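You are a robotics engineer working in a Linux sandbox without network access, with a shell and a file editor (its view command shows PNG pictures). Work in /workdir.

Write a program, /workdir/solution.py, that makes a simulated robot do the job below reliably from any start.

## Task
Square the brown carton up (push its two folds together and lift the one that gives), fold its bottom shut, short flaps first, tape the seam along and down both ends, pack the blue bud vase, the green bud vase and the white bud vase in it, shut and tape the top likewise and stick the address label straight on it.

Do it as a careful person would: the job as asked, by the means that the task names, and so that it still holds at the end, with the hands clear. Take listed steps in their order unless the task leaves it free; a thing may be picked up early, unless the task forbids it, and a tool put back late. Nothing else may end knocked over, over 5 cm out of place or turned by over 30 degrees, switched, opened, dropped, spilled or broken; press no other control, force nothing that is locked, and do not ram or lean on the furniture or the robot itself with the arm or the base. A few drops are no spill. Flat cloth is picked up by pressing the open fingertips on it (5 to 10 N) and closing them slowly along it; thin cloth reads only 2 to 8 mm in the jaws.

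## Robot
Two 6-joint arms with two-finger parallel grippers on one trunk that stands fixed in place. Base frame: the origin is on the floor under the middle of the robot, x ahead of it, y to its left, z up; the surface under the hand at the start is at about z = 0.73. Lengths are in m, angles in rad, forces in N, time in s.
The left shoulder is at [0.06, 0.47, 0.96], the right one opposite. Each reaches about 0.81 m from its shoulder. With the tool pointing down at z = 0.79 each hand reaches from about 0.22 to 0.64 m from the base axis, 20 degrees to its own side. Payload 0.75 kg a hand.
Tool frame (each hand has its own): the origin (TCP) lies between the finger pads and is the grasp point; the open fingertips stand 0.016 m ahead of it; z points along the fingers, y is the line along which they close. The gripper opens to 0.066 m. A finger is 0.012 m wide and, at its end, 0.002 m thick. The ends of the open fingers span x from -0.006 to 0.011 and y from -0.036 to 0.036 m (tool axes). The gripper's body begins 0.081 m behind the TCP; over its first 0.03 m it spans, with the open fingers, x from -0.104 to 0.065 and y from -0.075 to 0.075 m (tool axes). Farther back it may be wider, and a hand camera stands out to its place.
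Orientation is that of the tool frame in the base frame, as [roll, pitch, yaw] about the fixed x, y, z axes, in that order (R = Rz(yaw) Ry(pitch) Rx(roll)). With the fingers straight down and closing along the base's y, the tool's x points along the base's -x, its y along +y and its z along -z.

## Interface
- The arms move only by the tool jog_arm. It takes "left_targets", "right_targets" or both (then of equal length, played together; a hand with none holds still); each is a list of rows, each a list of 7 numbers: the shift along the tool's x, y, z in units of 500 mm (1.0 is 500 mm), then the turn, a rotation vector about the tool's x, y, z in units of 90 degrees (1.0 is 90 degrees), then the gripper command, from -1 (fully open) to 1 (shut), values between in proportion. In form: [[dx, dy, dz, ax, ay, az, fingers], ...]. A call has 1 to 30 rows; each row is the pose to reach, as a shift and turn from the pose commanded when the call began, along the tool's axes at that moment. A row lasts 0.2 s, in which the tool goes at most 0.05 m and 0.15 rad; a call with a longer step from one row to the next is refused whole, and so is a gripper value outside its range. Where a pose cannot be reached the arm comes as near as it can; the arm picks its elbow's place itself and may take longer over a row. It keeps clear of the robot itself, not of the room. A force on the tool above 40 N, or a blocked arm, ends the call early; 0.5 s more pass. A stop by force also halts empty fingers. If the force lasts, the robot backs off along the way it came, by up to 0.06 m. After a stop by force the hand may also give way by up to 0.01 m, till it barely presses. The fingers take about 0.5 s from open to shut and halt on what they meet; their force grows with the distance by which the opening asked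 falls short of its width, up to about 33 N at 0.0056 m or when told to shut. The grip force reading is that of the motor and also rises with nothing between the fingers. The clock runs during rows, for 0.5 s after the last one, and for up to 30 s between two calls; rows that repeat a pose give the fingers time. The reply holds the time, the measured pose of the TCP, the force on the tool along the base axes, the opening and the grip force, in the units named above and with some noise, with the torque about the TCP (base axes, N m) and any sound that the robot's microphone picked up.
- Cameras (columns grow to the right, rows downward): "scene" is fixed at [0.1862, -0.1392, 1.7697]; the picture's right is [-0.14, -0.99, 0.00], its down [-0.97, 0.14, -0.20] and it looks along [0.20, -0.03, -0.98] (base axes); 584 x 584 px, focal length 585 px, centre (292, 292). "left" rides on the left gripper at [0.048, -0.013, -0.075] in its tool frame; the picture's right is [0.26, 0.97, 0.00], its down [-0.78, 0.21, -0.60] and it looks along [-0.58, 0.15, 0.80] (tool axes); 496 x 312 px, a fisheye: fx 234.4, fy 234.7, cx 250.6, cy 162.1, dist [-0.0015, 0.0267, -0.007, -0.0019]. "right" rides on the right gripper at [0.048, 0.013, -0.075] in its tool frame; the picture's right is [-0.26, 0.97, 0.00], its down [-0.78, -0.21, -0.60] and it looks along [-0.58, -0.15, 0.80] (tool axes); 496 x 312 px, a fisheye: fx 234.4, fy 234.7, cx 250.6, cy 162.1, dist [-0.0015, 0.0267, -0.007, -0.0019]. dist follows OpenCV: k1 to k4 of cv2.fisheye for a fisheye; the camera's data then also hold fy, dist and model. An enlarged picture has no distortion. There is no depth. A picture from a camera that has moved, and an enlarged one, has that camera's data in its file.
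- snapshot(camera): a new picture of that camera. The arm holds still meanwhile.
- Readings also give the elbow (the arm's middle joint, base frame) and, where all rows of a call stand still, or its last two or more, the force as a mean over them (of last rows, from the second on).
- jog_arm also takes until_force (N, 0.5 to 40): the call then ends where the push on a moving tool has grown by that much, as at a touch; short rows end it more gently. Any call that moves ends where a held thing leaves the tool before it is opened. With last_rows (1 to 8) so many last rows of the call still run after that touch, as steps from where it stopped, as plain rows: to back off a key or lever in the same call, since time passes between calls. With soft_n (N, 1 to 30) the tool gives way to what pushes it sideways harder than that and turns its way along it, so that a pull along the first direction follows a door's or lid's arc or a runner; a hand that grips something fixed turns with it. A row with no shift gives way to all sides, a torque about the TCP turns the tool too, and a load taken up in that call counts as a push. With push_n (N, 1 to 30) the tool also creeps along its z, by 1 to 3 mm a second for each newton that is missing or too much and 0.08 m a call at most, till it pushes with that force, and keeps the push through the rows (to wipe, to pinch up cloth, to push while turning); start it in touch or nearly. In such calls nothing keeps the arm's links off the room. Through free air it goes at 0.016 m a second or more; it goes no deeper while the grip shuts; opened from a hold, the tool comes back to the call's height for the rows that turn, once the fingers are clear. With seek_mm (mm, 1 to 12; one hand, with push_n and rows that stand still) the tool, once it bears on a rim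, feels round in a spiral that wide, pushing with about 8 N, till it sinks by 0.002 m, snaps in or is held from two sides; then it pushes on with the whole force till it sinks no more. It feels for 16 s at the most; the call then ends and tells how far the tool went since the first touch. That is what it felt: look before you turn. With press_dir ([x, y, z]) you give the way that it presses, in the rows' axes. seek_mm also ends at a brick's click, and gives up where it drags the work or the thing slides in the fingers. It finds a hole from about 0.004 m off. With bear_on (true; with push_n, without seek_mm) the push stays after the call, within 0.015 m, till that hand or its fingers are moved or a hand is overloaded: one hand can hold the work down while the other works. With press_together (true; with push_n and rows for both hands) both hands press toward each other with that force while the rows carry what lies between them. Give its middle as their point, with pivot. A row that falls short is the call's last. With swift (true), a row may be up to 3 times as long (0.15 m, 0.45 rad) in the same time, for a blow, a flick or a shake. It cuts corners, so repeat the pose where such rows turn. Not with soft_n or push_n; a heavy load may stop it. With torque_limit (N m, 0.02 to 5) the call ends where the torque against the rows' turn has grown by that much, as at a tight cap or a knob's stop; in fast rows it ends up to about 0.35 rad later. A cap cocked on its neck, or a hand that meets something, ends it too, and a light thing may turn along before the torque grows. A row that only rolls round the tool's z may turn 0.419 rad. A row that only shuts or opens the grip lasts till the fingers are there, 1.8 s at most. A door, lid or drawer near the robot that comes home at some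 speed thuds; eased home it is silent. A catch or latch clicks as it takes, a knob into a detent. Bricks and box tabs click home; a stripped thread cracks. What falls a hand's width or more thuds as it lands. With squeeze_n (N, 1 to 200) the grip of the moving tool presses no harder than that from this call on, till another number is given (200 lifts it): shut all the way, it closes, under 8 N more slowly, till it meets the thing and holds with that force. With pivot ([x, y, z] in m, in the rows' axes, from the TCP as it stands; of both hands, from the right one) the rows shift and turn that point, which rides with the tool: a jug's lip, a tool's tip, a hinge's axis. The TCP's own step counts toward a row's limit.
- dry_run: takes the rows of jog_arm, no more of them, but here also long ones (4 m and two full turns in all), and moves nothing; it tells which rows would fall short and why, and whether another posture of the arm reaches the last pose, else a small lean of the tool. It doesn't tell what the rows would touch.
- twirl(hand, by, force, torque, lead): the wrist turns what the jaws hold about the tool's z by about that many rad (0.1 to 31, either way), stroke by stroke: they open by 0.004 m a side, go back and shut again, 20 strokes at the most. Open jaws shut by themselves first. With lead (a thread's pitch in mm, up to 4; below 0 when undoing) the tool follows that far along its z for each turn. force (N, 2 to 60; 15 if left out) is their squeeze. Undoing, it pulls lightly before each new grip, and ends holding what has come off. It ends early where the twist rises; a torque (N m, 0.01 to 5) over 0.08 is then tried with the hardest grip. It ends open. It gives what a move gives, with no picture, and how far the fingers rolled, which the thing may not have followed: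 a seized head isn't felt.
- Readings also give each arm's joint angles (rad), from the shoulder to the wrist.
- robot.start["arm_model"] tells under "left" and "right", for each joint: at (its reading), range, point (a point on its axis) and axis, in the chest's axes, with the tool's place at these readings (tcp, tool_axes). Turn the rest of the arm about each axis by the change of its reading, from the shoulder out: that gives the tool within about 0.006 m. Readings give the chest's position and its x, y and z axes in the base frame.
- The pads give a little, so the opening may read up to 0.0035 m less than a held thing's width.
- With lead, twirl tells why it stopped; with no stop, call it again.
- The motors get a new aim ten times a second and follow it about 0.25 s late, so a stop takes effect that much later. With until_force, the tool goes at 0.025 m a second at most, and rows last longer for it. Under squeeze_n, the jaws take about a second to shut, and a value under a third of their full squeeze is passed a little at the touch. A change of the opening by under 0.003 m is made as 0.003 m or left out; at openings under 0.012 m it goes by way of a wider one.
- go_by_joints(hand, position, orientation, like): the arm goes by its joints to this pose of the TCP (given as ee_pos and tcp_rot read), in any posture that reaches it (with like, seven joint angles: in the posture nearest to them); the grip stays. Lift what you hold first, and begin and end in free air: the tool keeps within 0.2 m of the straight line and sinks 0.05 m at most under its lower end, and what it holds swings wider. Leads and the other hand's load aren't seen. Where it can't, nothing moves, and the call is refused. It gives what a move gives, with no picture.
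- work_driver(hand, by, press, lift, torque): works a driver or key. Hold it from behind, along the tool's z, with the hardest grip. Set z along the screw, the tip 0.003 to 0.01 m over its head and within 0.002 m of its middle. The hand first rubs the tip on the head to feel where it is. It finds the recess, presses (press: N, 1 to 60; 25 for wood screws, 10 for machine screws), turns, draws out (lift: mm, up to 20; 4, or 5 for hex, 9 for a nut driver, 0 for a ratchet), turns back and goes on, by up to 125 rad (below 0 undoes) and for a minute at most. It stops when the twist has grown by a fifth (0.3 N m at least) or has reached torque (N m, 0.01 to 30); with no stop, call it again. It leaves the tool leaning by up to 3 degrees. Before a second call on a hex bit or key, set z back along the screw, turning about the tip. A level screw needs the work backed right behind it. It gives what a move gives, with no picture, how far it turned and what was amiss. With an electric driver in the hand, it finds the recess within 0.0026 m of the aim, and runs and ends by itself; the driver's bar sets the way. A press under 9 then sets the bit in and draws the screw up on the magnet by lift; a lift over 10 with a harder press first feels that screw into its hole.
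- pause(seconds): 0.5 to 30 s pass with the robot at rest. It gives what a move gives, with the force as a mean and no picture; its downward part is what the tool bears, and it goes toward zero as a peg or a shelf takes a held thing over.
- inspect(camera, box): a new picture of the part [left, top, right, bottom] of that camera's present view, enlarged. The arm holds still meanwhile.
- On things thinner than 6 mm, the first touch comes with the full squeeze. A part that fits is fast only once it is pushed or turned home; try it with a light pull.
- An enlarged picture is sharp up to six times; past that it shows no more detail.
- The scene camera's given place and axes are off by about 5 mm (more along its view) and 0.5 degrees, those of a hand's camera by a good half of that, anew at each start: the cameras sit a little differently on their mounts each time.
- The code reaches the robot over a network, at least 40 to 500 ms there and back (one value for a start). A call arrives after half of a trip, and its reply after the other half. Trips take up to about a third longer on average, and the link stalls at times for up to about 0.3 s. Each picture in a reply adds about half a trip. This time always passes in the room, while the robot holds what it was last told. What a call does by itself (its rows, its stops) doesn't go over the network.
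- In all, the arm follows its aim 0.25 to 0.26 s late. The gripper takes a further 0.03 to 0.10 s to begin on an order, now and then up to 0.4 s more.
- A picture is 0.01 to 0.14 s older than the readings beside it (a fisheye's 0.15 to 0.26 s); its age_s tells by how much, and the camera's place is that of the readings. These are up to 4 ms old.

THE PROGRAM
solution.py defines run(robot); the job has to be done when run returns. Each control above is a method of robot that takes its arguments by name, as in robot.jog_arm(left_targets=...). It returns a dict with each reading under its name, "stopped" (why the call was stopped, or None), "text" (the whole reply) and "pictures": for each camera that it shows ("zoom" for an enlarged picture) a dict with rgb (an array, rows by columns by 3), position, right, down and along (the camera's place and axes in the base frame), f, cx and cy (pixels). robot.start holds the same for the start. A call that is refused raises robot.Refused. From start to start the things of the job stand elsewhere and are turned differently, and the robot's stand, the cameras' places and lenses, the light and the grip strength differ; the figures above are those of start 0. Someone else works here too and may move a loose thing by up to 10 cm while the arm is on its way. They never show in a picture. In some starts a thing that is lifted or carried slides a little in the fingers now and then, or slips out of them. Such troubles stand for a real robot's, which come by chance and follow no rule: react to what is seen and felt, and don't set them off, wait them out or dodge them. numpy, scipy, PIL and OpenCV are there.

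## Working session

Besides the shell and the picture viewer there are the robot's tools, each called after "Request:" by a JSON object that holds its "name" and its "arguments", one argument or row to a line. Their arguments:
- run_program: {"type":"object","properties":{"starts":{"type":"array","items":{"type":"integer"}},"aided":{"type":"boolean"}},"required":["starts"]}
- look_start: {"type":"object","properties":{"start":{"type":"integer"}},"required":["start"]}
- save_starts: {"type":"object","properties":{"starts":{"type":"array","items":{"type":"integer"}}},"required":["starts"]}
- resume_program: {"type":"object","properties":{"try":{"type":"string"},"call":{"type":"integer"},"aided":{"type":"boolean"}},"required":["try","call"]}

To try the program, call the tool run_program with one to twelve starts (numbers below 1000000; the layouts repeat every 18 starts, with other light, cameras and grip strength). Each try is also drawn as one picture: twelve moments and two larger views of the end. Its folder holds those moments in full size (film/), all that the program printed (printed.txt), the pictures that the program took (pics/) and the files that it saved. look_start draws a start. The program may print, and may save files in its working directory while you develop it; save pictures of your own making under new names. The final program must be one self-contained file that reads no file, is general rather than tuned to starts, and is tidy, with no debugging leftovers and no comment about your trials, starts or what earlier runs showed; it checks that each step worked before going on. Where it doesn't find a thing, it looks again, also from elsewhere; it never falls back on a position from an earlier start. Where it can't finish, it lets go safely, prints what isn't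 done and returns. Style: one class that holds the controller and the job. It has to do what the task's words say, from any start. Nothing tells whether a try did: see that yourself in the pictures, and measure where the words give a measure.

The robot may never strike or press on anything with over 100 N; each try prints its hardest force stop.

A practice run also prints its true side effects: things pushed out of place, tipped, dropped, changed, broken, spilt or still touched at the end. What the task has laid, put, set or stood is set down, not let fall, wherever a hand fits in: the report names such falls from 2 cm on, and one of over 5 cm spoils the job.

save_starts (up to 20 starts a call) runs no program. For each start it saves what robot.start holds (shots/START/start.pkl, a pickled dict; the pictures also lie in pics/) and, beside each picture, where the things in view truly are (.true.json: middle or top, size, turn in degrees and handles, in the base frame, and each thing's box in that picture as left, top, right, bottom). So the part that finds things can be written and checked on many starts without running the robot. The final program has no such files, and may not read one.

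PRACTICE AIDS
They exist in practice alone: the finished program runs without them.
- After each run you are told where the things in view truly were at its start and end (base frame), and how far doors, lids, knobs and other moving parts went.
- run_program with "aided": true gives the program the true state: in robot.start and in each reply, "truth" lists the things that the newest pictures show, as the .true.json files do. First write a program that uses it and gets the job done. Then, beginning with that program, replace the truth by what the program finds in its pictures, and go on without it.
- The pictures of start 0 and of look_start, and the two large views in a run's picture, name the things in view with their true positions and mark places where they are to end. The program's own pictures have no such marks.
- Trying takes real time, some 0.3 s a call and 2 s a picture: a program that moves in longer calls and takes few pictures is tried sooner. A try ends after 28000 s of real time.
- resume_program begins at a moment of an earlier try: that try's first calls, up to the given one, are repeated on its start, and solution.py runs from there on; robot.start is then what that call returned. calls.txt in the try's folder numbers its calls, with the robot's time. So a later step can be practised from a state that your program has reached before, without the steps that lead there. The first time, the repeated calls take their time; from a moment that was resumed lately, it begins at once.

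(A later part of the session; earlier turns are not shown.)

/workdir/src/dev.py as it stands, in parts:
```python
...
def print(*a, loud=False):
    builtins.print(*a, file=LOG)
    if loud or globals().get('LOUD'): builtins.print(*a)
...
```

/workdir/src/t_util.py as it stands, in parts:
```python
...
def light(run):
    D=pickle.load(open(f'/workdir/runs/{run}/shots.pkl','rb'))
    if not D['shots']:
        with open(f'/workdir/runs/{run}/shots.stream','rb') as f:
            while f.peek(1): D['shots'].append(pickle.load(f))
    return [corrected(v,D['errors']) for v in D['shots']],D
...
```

View /workdir/runs/143_start4054/film.png

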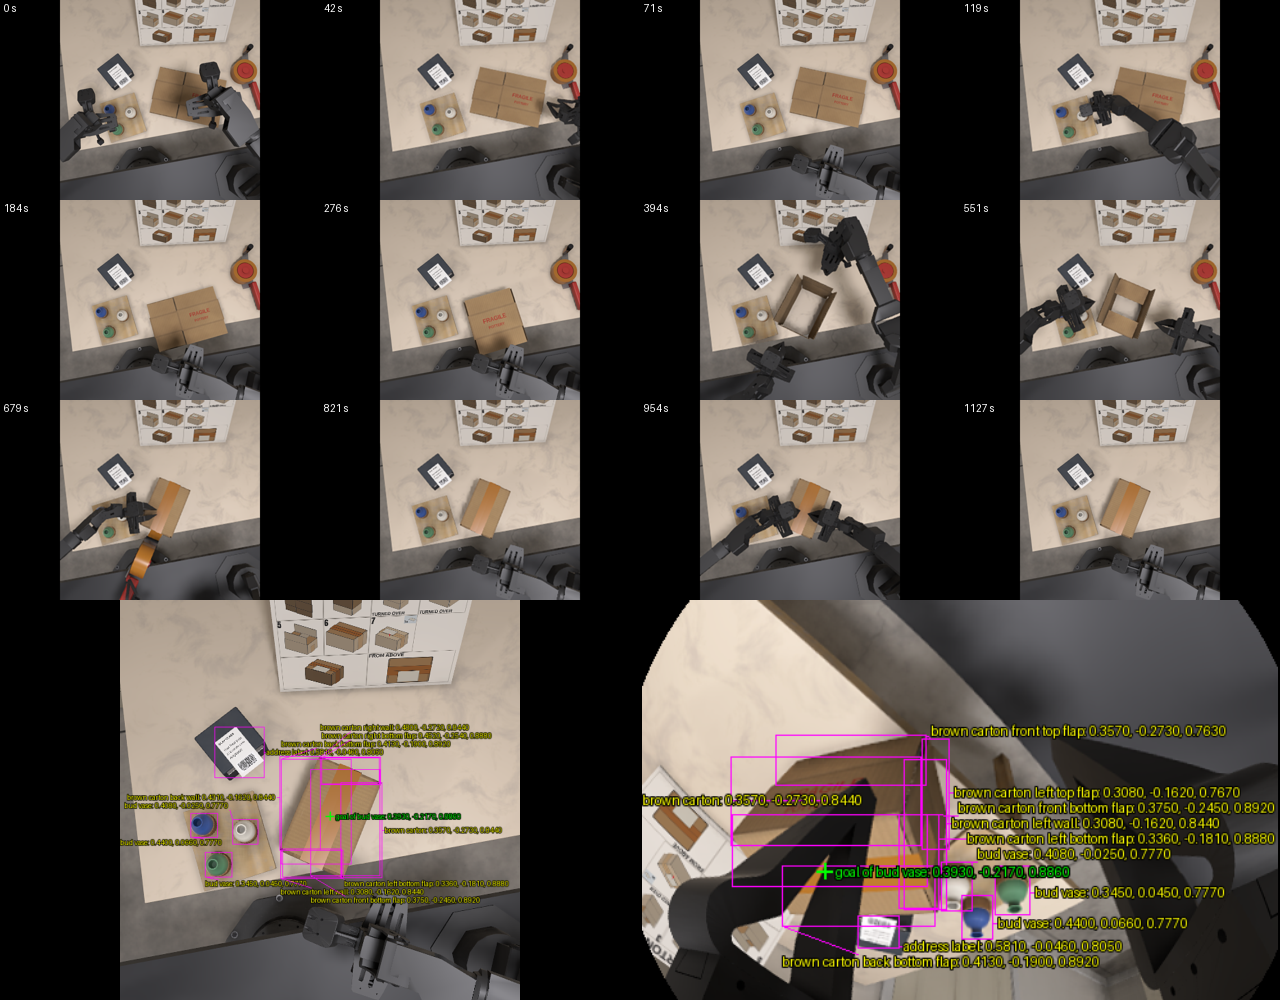

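```bash
cd /workdir/runs; ls 143_start4054/pics | tail -42 | tr '\n' ' '; ls 143_start4052/pics | grep png | wc -l
```

```text
625_zoom.json 625_zoom.png 635_zoom.json 635_zoom.png 639_right.json 639_right.png 643_right.json 643_right.png 647_right.json 647_right.png 651_right.json 651_right.png 655_right.json 655_right.png 663_scene.json 663_scene.png 666_zoom.json 666_zoom.png 670_left.json 670_left.png 673_left.json 673_left.png 677_right.json 677_right.png 681_right.json 681_right.png 686_zoom.json 686_zoom.png 692_zoom.json 692_zoom.png 702_zoom.json 702_zoom.png 706_right.json 706_right.png 710_right.json 710_right.png 714_right.json 714_right.png 718_right.json 718_right.png 722_right.json 722_right.png 198
```

```bash
cd /workdir/runs/143_start4054; ls pics | grep png | tr '\n' ' ' | cut -c900-; cat /workdir/dev/tile.py; awk '$1>=445 && $1<=500' calls.txt | tr '\n' ';' | sed 's/ s / /g'
```

```text
13_zoom.png 317_left.png 322_right.png 326_scene.png 329_zoom.png 332_left.png 336_right.png 344_zoom.png 353_zoom.png 357_left.png 362_right.png 370_zoom.png 379_zoom.png 383_right.png 389_right.png 395_right.png 396_zoom.png 401_right.png 408_right.png 412_right.png 416_right.png 420_right.png 431_right.png 443_right.png 451_right.png 455_right.png 459_right.png 463_right.png 467_right.png 471_right.png 475_right.png 480_right.png 494_scene.png 497_zoom.png 501_left.png 504_left.png 509_right.png 513_right.png 524_zoom.png 531_zoom.png 535_left.png 538_left.png 543_right.png 547_right.png 553_zoom.png 559_zoom.png 568_zoom.png 572_right.png 576_right.png 581_right.png 585_right.png 589_right.png 596_scene.png 599_zoom.png 603_left.png 606_left.png 610_right.png 614_right.png 619_zoom.png 625_zoom.png 635_zoom.png 639_right.png 643_right.png 647_right.png 651_right.png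 655_right.png 663_scene.png 666_zoom.png 670_left.png 673_left.png 677_right.png 681_right.png 686_zoom.png 692_zoom.png 702_zoom.png 706_right.png 710_right.png 714_right.png 718_right.png 722_right.png 
import sys,cv2,numpy as np,glob
# tile.py out cols width files...
out,cols,w=sys.argv[1],int(sys.argv[2]),int(sys.argv[3])
ims=[]
for f in sys.argv[4:]:
    im=cv2.imread(f); s=w/im.shape[1]
    im=cv2.resize(im,(w,int(im.shape[0]*s)),interpolation=cv2.INTER_AREA if s<1 else cv2.INTER_CUBIC)
    cv2.putText(im,f.split('/')[-1][:-4],(4,16),0,0.5,(0,255,255),1)
    ims.append(im)
rows=[]
for i in range(0,len(ims),cols):
    r=ims[i:i+cols]; h=max(x.shape[0] for x in r)
    r=[np.pad(x,((0,h-x.shape[0]),(0,0),(0,0))) for x in r]
    r+= [np.zeros((h,w,3),np.uint8)]*(cols-len(r))
    rows.append(np.hstack(r))
cv2.imwrite(out,np.vstack(rows))
445 731.7 jog_arm;446 733.8 go_by_joints;447 736.7 go_by_joints;448 737.6 go_by_joints;449 738.5 go_by_joints;450 738.7 snapshot;451 739.7 go_by_joints;452 740.6 go_by_joints;453 740.8 inspect;454 742.2 jog_arm;455 744.1 go_by_joints;456 745.2 pause;457 745.4 snapshot;458 748.2 go_by_joints;459 749.3 pause;460 749.5 snapshot;461 752.2 go_by_joints;462 753.7 jog_arm;463 755.1 go_by_joints;464 756.3 pause;465 756.5 snapshot;466 758.6 go_by_joints;467 760.6 go_by_joints;468 761.7 pause;469 761.9 snapshot;470 763.9 go_by_joints;471 765.8 go_by_joints;472 769.2 jog_arm;473 771.3 go_by_joints;474 772.8 jog_arm;475 773.9 go_by_joints;476 776.4 go_by_joints;477 777.6 go_by_joints;478 778.7 jog_arm;479 778.9 inspect;480 780.6 jog_arm;481 782.4 jog_arm;482 784.3 jog_arm;483 787.6 jog_arm;484 789.6 go_by_joints;485 792.0 go_by_joints;486 792.2 inspect;487 793.9 jog_arm;488 795.7 go_by_joints;489 796.9 pause;490 797.1 snapshot;491 799.8 go_by_joints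;492 801.0 pause;493 801.2 snapshot;494 803.9 go_by_joints;495 805.8 jog_arm;496 807.2 go_by_joints;497 808.4 pause;498 808.5 snapshot;499 810.6 go_by_joints;500 812.6 go_by_joints;
```

```bash
cd /workdir/runs/143_start4054/pics; python3 /workdir/dev/tile.py /workdir/view/a.png 4 420 395_right.png 401_right.png 467_right.png 471_right.png 475_right.png 480_right.png 494_scene.png 497_zoom.png 501_left.png 504_left.png 509_right.png 513_right.png 568_zoom.png 572_right.png 576_right.png 581_right.png 585_right.png 589_right.png 524_zoom.png 547_right.png; awk '$1>=415 && $1<=452' ../calls.txt | tr '\n' ';' | sed 's/ s / /g'
```

```text
415 686.9 pause;416 687.0 snapshot;417 688.1 jog_arm;418 689.3 jog_arm;419 690.5 pause;420 690.7 snapshot;421 691.7 jog_arm;422 693.0 jog_arm;423 694.2 pause;424 694.4 snapshot;425 695.4 jog_arm;426 696.7 jog_arm;427 697.8 pause;428 698.0 snapshot;429 699.0 jog_arm;430 700.5 jog_arm;431 701.7 pause;432 701.9 snapshot;433 704.7 jog_arm;434 707.7 jog_arm;435 709.6 jog_arm;436 710.7 pause;437 710.9 snapshot;438 712.2 jog_arm;439 719.1 jog_arm;440 723.8 jog_arm;441 725.7 jog_arm;442 726.6 go_by_joints;443 727.5 go_by_joints;444 729.2 jog_arm;445 731.7 jog_arm;446 733.8 go_by_joints;447 736.7 go_by_joints;448 737.6 go_by_joints;449 738.5 go_by_joints;450 738.7 snapshot;451 739.7 go_by_joints;452 740.6 go_by_joints;
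```

View /workdir/view/a.png

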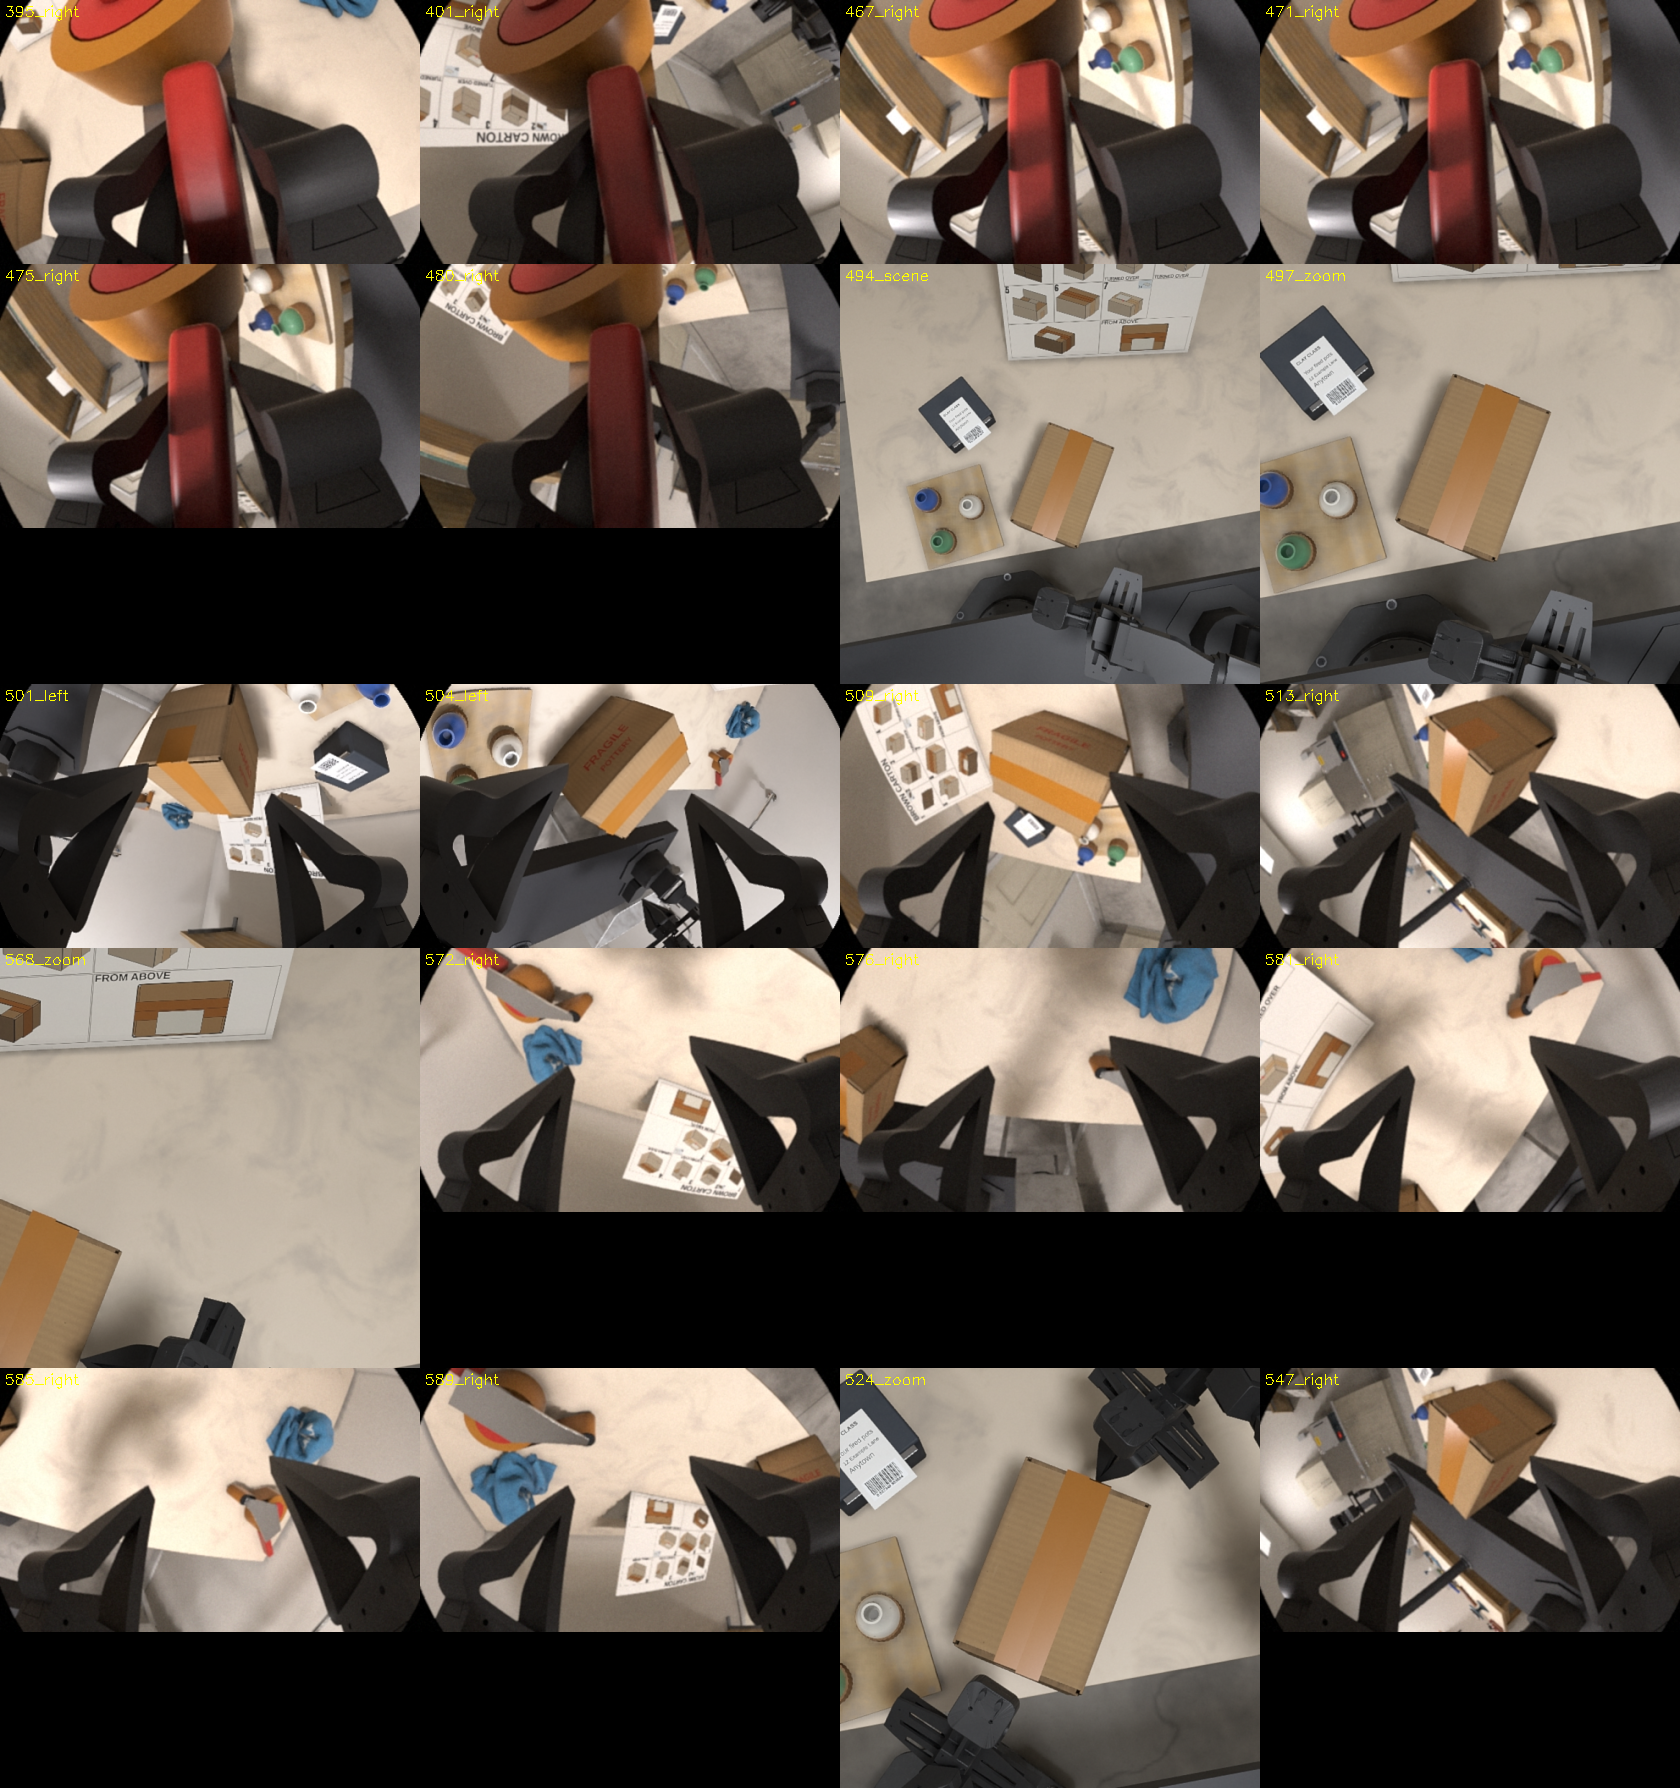

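```bash
cd /workdir/runs/143_start4052/pics; ls | grep png | tr '\n' ' ' | cut -c1000-1750; python3 /workdir/dev/tile.py /workdir/view/a.png 3 560 $(ls *_zoom.png | sort -n | awk -F_ '$1>470' | head -3) $(ls *_zoom.png | sort -n | tail -2) ../../143_start4054/pics/553_zoom.png
```

```text
1_left.png 326_right.png 330_scene.png 333_zoom.png 336_left.png 340_right.png 348_zoom.png 357_zoom.png 361_left.png 366_right.png 374_zoom.png 383_zoom.png 387_right.png 394_right.png 400_right.png 401_zoom.png 407_right.png 413_right.png 417_right.png 421_right.png 425_right.png 429_right.png 433_right.png 444_right.png 456_right.png 464_right.png 468_right.png 472_right.png 476_right.png 481_right.png 495_zoom.png 499_left.png 504_right.png 508_zoom.png 513_scene.png 516_zoom.png 519_left.png 522_left.png 526_right.png 530_right.png 535_zoom.png 541_zoom.png 551_zoom.png 555_right.png 561_right.png 567_right.png 568_zoom.png 574_right.png 580_right.png 584_right.png 594_right.png 609_right.png 616_right.png 620_right.png 624_right.png 62
```

View /workdir/view/a.png

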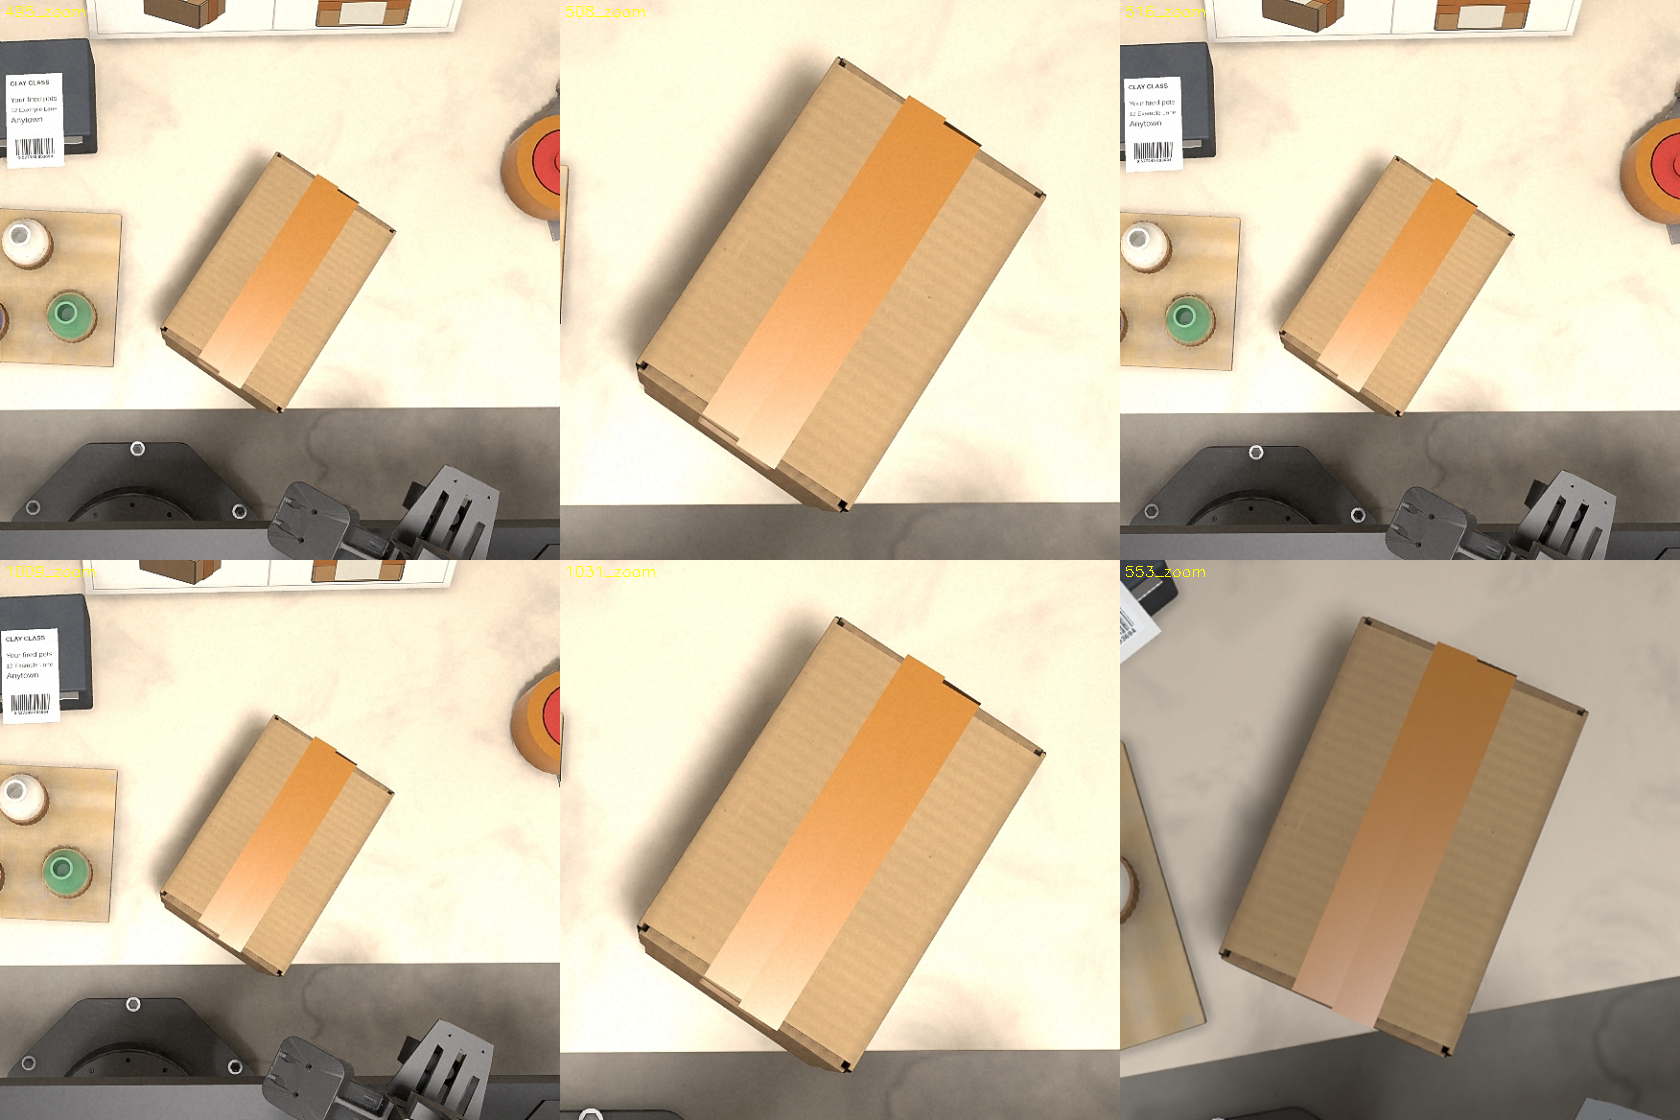

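```bash
cd /workdir/src; cat ../runs/143_start4054/pics/480_right.json; echo; sed -n '/^def tint_maps/,/^def sample/p' 3_vision.py; cat > t66.py <<'EOF'
from t_util import *
import sys,os
def load(path,white=None):
    v=json.load(open(path+'.json')); v['rgb']=np.ascontiguousarray(cv2.imread(path+'.png')[:,:,::-1]); return v
print(load('/workdir/runs/143_start4054/pics/553_zoom').keys())
V,D=light('136_start4062'); print([k for k in V[-1]])
EOF
python3 t66.py; grep -h "slip" ../runs/136_start4050/log.txt | head -16
```

```text
{"position": [0.188, -0.2103, 1.1632], "right": [-0.7239, 0.6297, -0.282], "down": [-0.0554, 0.3543, 0.9335], "along": [0.6877, 0.6914, -0.2215], "f": 234.4, "cx": 250.6, "cy": 162.1, "fy": 234.7, "dist": [-0.0015, 0.0267, -0.007, -0.0019], "model": "fisheye", "age_s": 0.22}
def tint_maps(rgb, white):
    """For each colour of the job, how much of it each pixel has, from 0 to 1; NaN on the dark grey robot."""
    image = (cv2.GaussianBlur(rgb.astype(np.float32), (0, 0), 0.7) + 4) / white.astype(np.float32)
    r, g, b = np.log(image).transpose(2, 0, 1)
    light = image.mean(axis=2) / np.percentile(image.mean(axis=2), 92)
    grey = (light < 0.45) & (r - b < 0.13) & (np.abs(g - r) < 0.25) & (b - g < 0.35)
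    robot = cv2.dilate(cv2.morphologyEx(grey.astype(np.uint8), cv2.MORPH_OPEN, np.ones((3, 3))), np.ones((5, 5))) > 0
    maps = {'brown': (r - b) / 0.34, 'wood': (r - b) / 0.17, 'red': (r - g - 0.45) / 0.45,
            'blue': (b - r - 0.15) / 0.5, 'green': np.minimum(g - r - 0.08, g - b + 0.15) / 0.25}
    maps = {name: np.where(robot & (name in ('brown', 'wood')), np.nan, np.clip(value, 0, 1)).astype(np.float32)
            for name, value in maps.items()}
    maps['wood'] -= np.clip((r - b - 0.24) / 0.08, 0, 1)
    plain = np.clip(1 - (np.abs(r - b + 0.1) - 0.12) / 0.22, 0, 1) * np.clip((0.25 - g + r) / 0.15, 0, 1)
    maps['white'] = (plain * np.clip((light - 0.25) / 0.2, 0, 1)).astype(np.float32)
    maps['navy'] = (np.clip((b - r - 0.1) / 0.12, 0, 1) * np.clip((0.6 - light) / 0.2, 0, 1)).astype(np.float32)
    maps['paper'] = (plain * np.clip((light - 0.15) / 0.7, 0, 1)).astype(np.float32)
    return maps


def rim(view, solid):
    """Indices of a convex solid's corners along its outline in a view."""
    rays = solid - view['position']
    axis = unit(rays.mean(axis=0))
    across = unit(np.cross(axis, view['down']))
    plane = rays @ np.array([across, np.cross(axis, across)]).T / np.maximum(rays @ axis, 1e-3)[:, None]
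    return cv2.convexHull((1000 * plane).astype(np.float32), returnPoints=False).ravel()


def outline(view, solids, spacing):
    """Spots on the joint outline of solids: weights on their corners, pixels and outward normals."""
    corners, first = np.vstack(solids), 0
    cover = np.zeros((2 * view['rgb'].shape[0], 2 * view['rgb'].shape[1]), np.uint8)
    weights, pixels, normals = [], [], []
    for solid in solids:
        ring = rim(view, solid) + first
        ends, first = np.roll(ring, -1), first + len(solid)
        lengths = norm(corners[ends] - corners[ring])
        counts = np.ceil(lengths / spacing).astype(int)
        edge = np.repeat(np.arange(len(ring)), counts)
        part = np.concatenate([(np.arange(n) + 0.5) / n for n in counts])
        spots = np.zeros((len(edge), len(corners)))
        spots[np.arange(len(edge)), ring[edge]], spots[np.arange(len(edge)), ends[edge]] = 1 - part, part
        at = project(view, spots @ corners)
        tangent = unit(project(view, spots @ corners + 0.01 * (corners[ends] - corners[ring])[edge]) - at)
        normal = tangent[:, ::-1] * [1, -1]
        normal *= np.sign(np.sum((at - at.mean(axis=0)) * normal))
        hull = cv2.convexHull(np.clip(2 * np.vstack([at, project(view, corners[ring])]), -4e3, 4e3).astype(np.int32))
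        cv2.fillConvexPoly(cover, hull, 1)
        long = lengths[edge] > min(0.005, lengths.max() / 2)
        weights, pixels, normals = weights + [spots[long]], pixels + [at[long]], normals + [normal[long]]
    weights, pixels, normals = np.vstack(weights), np.vstack(pixels), np.vstack(normals)
    cover = cover.astype(np.float32)
    bare = (sample(cover, 2 * (pixels + 1.5 * normals)) < 0.5) & (sample(cover, 2 * (pixels + 4 * normals)) < 0.5)
    return weights[bare], pixels[bare], normals[bare]


def find_edges(view, tint, solids, reach, spacing=0.008):
    """Where the tint really ends, within reach (m) of each outline spot; also how many spots are in view."""
    weights, pixels, normals = outline(view, solids, spacing)
    span = np.clip(reach * view['f'] / norm(np.vstack(solids).mean(axis=0) - view['position']), 2, 40)
    steps = np.arange(-span, span + 0.1, 0.25)
    line = pixels[:, None] + steps[None, :, None] * normals[:, None]
    image, side = view['maps'][tint], 1.5 * normals[:, None]
    drop = sample(image, line - side) - sample(image, line + side)
    seen = np.isfinite(drop[:, len(steps) // 2])
    drop = np.nan_to_num(drop)
    best = (drop * (1 - 0.4 * np.abs(steps) / span)).argmax(axis=1)
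    near = drop * (np.abs(steps - steps[best][:, None]) <= 2)
    peak = np.maximum(near - 0.6 * near.max(axis=1, keepdims=True), 0) + 1e-9
    found = pixels + (peak @ steps / peak.sum(axis=1))[:, None] * normals
    good = seen & (near.max(axis=1) > 0.3)
    return {'weights': weights[good], 'pixels': found[good], 'normals': normals[good], 'seen': int(seen.sum())}


def edge_errors(view, corners, edges):
    """How far (mm) the outline lies from the edges found."""
    points = edges['weights'] @ corners
    pixels = np.sum((project(view, points) - edges['pixels']) * edges['normals'], axis=1)
    return pixels * norm(points - view['position']) * 1000 / view['f']


def softened(errors):
    """Errors, given in units of a tolerance, so that those far beyond it count for little in a fit."""
    return np.sign(errors) * np.sqrt(np.log1p(errors ** 2))


def refine(views, tint, shape, guess, spread, reaches=(0.012, 0.006, 0.003)):
    """Fits a shape's numbers to its outline in views. Gives them, and the share and count of spots that fit."""
    guess, spread = np.asarray(guess, float), np.asarray(spread, float)
    p = guess
    for reach in reaches:
        edges = [find_edges(view, tint, shape(p), reach) for view in views]

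        def errors(numbers):
            corners = np.vstack(shape(numbers))
            return np.concatenate([edge_errors(view, corners, found) for view, found in zip(views, edges)])

        def misfit(numbers):
            return np.concatenate([250 * reach * softened(errors(numbers) / (250 * reach)),
                                   3 * (numbers - guess) / spread])

        p = least_squares(misfit, p, x_scale=spread, max_nfev=12).x
    hits = int(np.sum(np.abs(errors(p)) < 2))
    return p, hits / max(1, sum(found['seen'] for found in edges)), hits


def seek(views, tint, shape, guess, reach, turns, cell=0.004):
    """Tries a shape at every turn and place within reach of a guess (x, y, yaw, ...); gives the best and its score."""
    guess = np.asarray(guess, float)
    corners = np.vstack(shape(guess))
    height, band = corners[:, 2].mean(), max(3, round(0.02 / cell)) | 1
    half = int((1.5 * norm(corners[:, :2] - guess[:2]).max() + 0.03) / cell)
    slack = int(reach / cell)
    axis = np.arange(-half - slack, half + slack + 1) * cell
    plane = np.stack(np.broadcast_arrays(guess[0] + axis, guess[1] + axis[:, None], height), axis=-1)
    images = [np.nan_to_num(2 * sample(view['maps'][tint], project(view, plane)) - 1) for view in views]
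    best = (-np.inf, guess)
    for turn in turns:
        p = guess + turn * (np.arange(len(guess)) == 2)
        score, solids = 0, shape(p)
        for view, image in zip(views, images):
            inside = np.zeros((2 * half + 1, 2 * half + 1), np.uint8)
            for solid in solids:
                rays = solid - view['position']
                hit = view['position'] + rays * ((height - view['position'][2]) / np.minimum(rays[:, 2:], -0.02))
                cells = np.round((hit[:, :2] - guess[:2]) / cell + half).astype(np.int32)
                cv2.fillConvexPoly(inside, cv2.convexHull(cells), 1)
            kernel = np.ones((band, band))
            core, around = inside.astype(np.float32), (cv2.dilate(inside, kernel) - inside).astype(np.float32)
            core -= 0.7 * cv2.erode(inside, kernel)
            template = core / core.sum() - around / max(around.sum(), 1)
            score = score + cv2.matchTemplate(image, template, cv2.TM_CCORR) / 2
        _, top, _, spot = cv2.minMaxLoc(score / len(views))
        if top > best[0]:
            p[:2] += (np.array(spot) - slack) * cell
            best = (top, p)
    return best[1], best[0]


def changed(before, after, blocks):
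    """The share of the blocks' tops that looks different in two views."""
    square = grid(*[np.linspace(-0.7, 0.7, 6)] * 2, [1])
    points = np.vstack([apply(T, square * np.take(half, [0, -2, -1])) for T, half in blocks])
    return np.mean(norm(np.log(colours_at(before, points) / colours_at(after, points))) > 0.2)


def seen_mean(values):
    """Each row's mean over the values that were in view; NaN where under a third were."""
    seen = np.isfinite(values).sum(axis=1)
    return np.where(3 * seen >= values.shape[1], np.nansum(values, axis=1) / np.maximum(seen, 1), np.nan)


def seek_vase(views, colour, centre, reach, height, cell=0.003):
    """Tries a vase at every place within reach: glaze with the brown sleeve round it. Gives its foot or None."""
    axis = np.arange(-reach, reach + cell / 2, cell)
    feet = grid(centre[0] + axis, centre[1] + axis, [0])
    feet[:, 2] = height(feet)
    glaze = np.vstack([RING[::4] * 0.017 + 0.036 * Z, RING[2::4] * 0.01 + 0.044 * Z])
    scores = []
    for view in views:
        facing = RING[RING @ unit((view['position'] - centre) * [1, 1, 0]) > -0.2]
        sleeve = np.vstack([facing * 0.026 + 0.022 * Z, facing[::2] * 0.0265 + 0.012 * Z])
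        inner, outer, brown = (seen_mean(sample(view['maps'][tint], project(view, feet[:, None] + spots)))
                               for tint, spots in ((colour, glaze), (colour, sleeve), ('brown', sleeve)))
        scores.append((inner - outer) * (0.3 + 0.7 * brown))
    scores = np.nansum(scores, axis=0) / np.maximum(np.isfinite(scores).sum(axis=0), min(2, len(views)))
    x, y, z = feet[scores.argmax()]
    spot, share, _ = refine(views, colour, lambda p: vase_shape([*p, z], colour), [x, y], [0.01, 0.01], (0.005, 0.003))
    return np.array([*spot, z]) if scores.max() > 0.55 and share > 0.2 else None


def vase_below(view, foot):
    """Finds a vase close below a hand by its round edges: throat, lip and sleeve. Gives its foot or None."""
    edges = ((0.005, 0.0605), (0.0085, 0.07), (0.0115, 0.07), (0.0255, 0.03))
    rings = [np.vstack([RING * (radius + side) + height * Z for radius, height in edges]) for side in (-0.0008, 0.0008)]
    for cell in (0.001, 0.0002):
        feet = foot + cell * grid(range(-18, 19), range(-18, 19), [0])
        inner, outer = (np.log(colours_at(view, np.vstack(feet[:, None] + ring))) for ring in rings)
        scores = np.nan_to_num(np.minimum(norm(inner - outer), 0.4)).reshape(len(feet), -1).mean(axis=1)
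        foot = feet[scores.argmax()]
    return foot if scores.max() > 0.2 else None


dict_keys(['position', 'right', 'down', 'along', 'f', 'cx', 'cy', 'age_s', 'rgb'])
['position', 'right', 'down', 'along', 'f', 'cx', 'cy', 'age_s', 'rgb', 'camera', 'q', 'call', 'truth', 'tag', 'errors', 'white', 'qs']
   slip [ 1.207 -1.605 -0.898] [-0.395 -2.131 -0.175] [0.95]
   slip [ 0.735 -0.562  0.107] [0.024 0.587 0.63 ] [0.93, 0.91]
   slip [-0.168  0.897  0.285] [ 0.474 -0.331 -0.621] [0.89, 0.89]
   slip [ 0.08  -0.594 -0.108] [-0.075  0.118 -0.464] [0.95, 0.95]
   slip [-0.061 -0.091  0.043] [-0.154  0.076  0.379] [0.98, 0.98]
   slip [ 0.077 -0.141  0.004] [0.014 0.005 0.04 ] [0.95, 0.95]
   slip [-0.084 -0.276  0.023] [-0.2   -0.659  1.301] [0.91, 0.9]
   slip [-0.088 -0.144 -0.012] [-0.203  0.286  0.812] [0.88, 0.95]
   slip [-0.084 -0.198 -0.141] [-0.211  0.336  0.331] [0.95, 0.95]
   slip [0.057 0.268 0.102] [-0.161 -0.669 -0.022] [0.88, 0.9]
   slip [ 1.611 -1.397 -0.299] [-0.299 -1.391 -0.213] [0.95]
   slip [-0.341 -0.301  0.112] [0.029 0.107 0.028] [0.89, 0.96]
   slip [-0.034 -0.318  0.123] [ 0.226  0.332 -0.297] [0.98, 0.98]
   slip [0.358 0.497 0.219] [ 0.333 -0.421  0.04 ] [0.93, 0.98]
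   slip [ 0.328 -0.214 -0.011] [-0.187  0.07   0.472] [0.95, 0.95]
   slip [-0.08   0.283  0.108] [ 0.069 -0.542 -0.232] [0.98, 0.98]
```

```bash
cd /workdir; ls; wc -l src/[0-9]_*.py
```

```text
__pycache__
dev
pics
runs
shots
solution.py
src
src_bak1
src_bak10
src_bak11
src_bak2
src_bak3
src_bak4
src_bak5
src_bak6
src_bak7
src_bak8
src_bak9
start0
view
   294 src/1_base.py
   130 src/2_models.py
   226 src/3_vision.py
    51 src/4_calibration.py
   410 src/5_moves.py
   313 src/6_control.py
   233 src/7_find.py
   667 src/8_stages.py
   166 src/9_job.py
  2490 total
```

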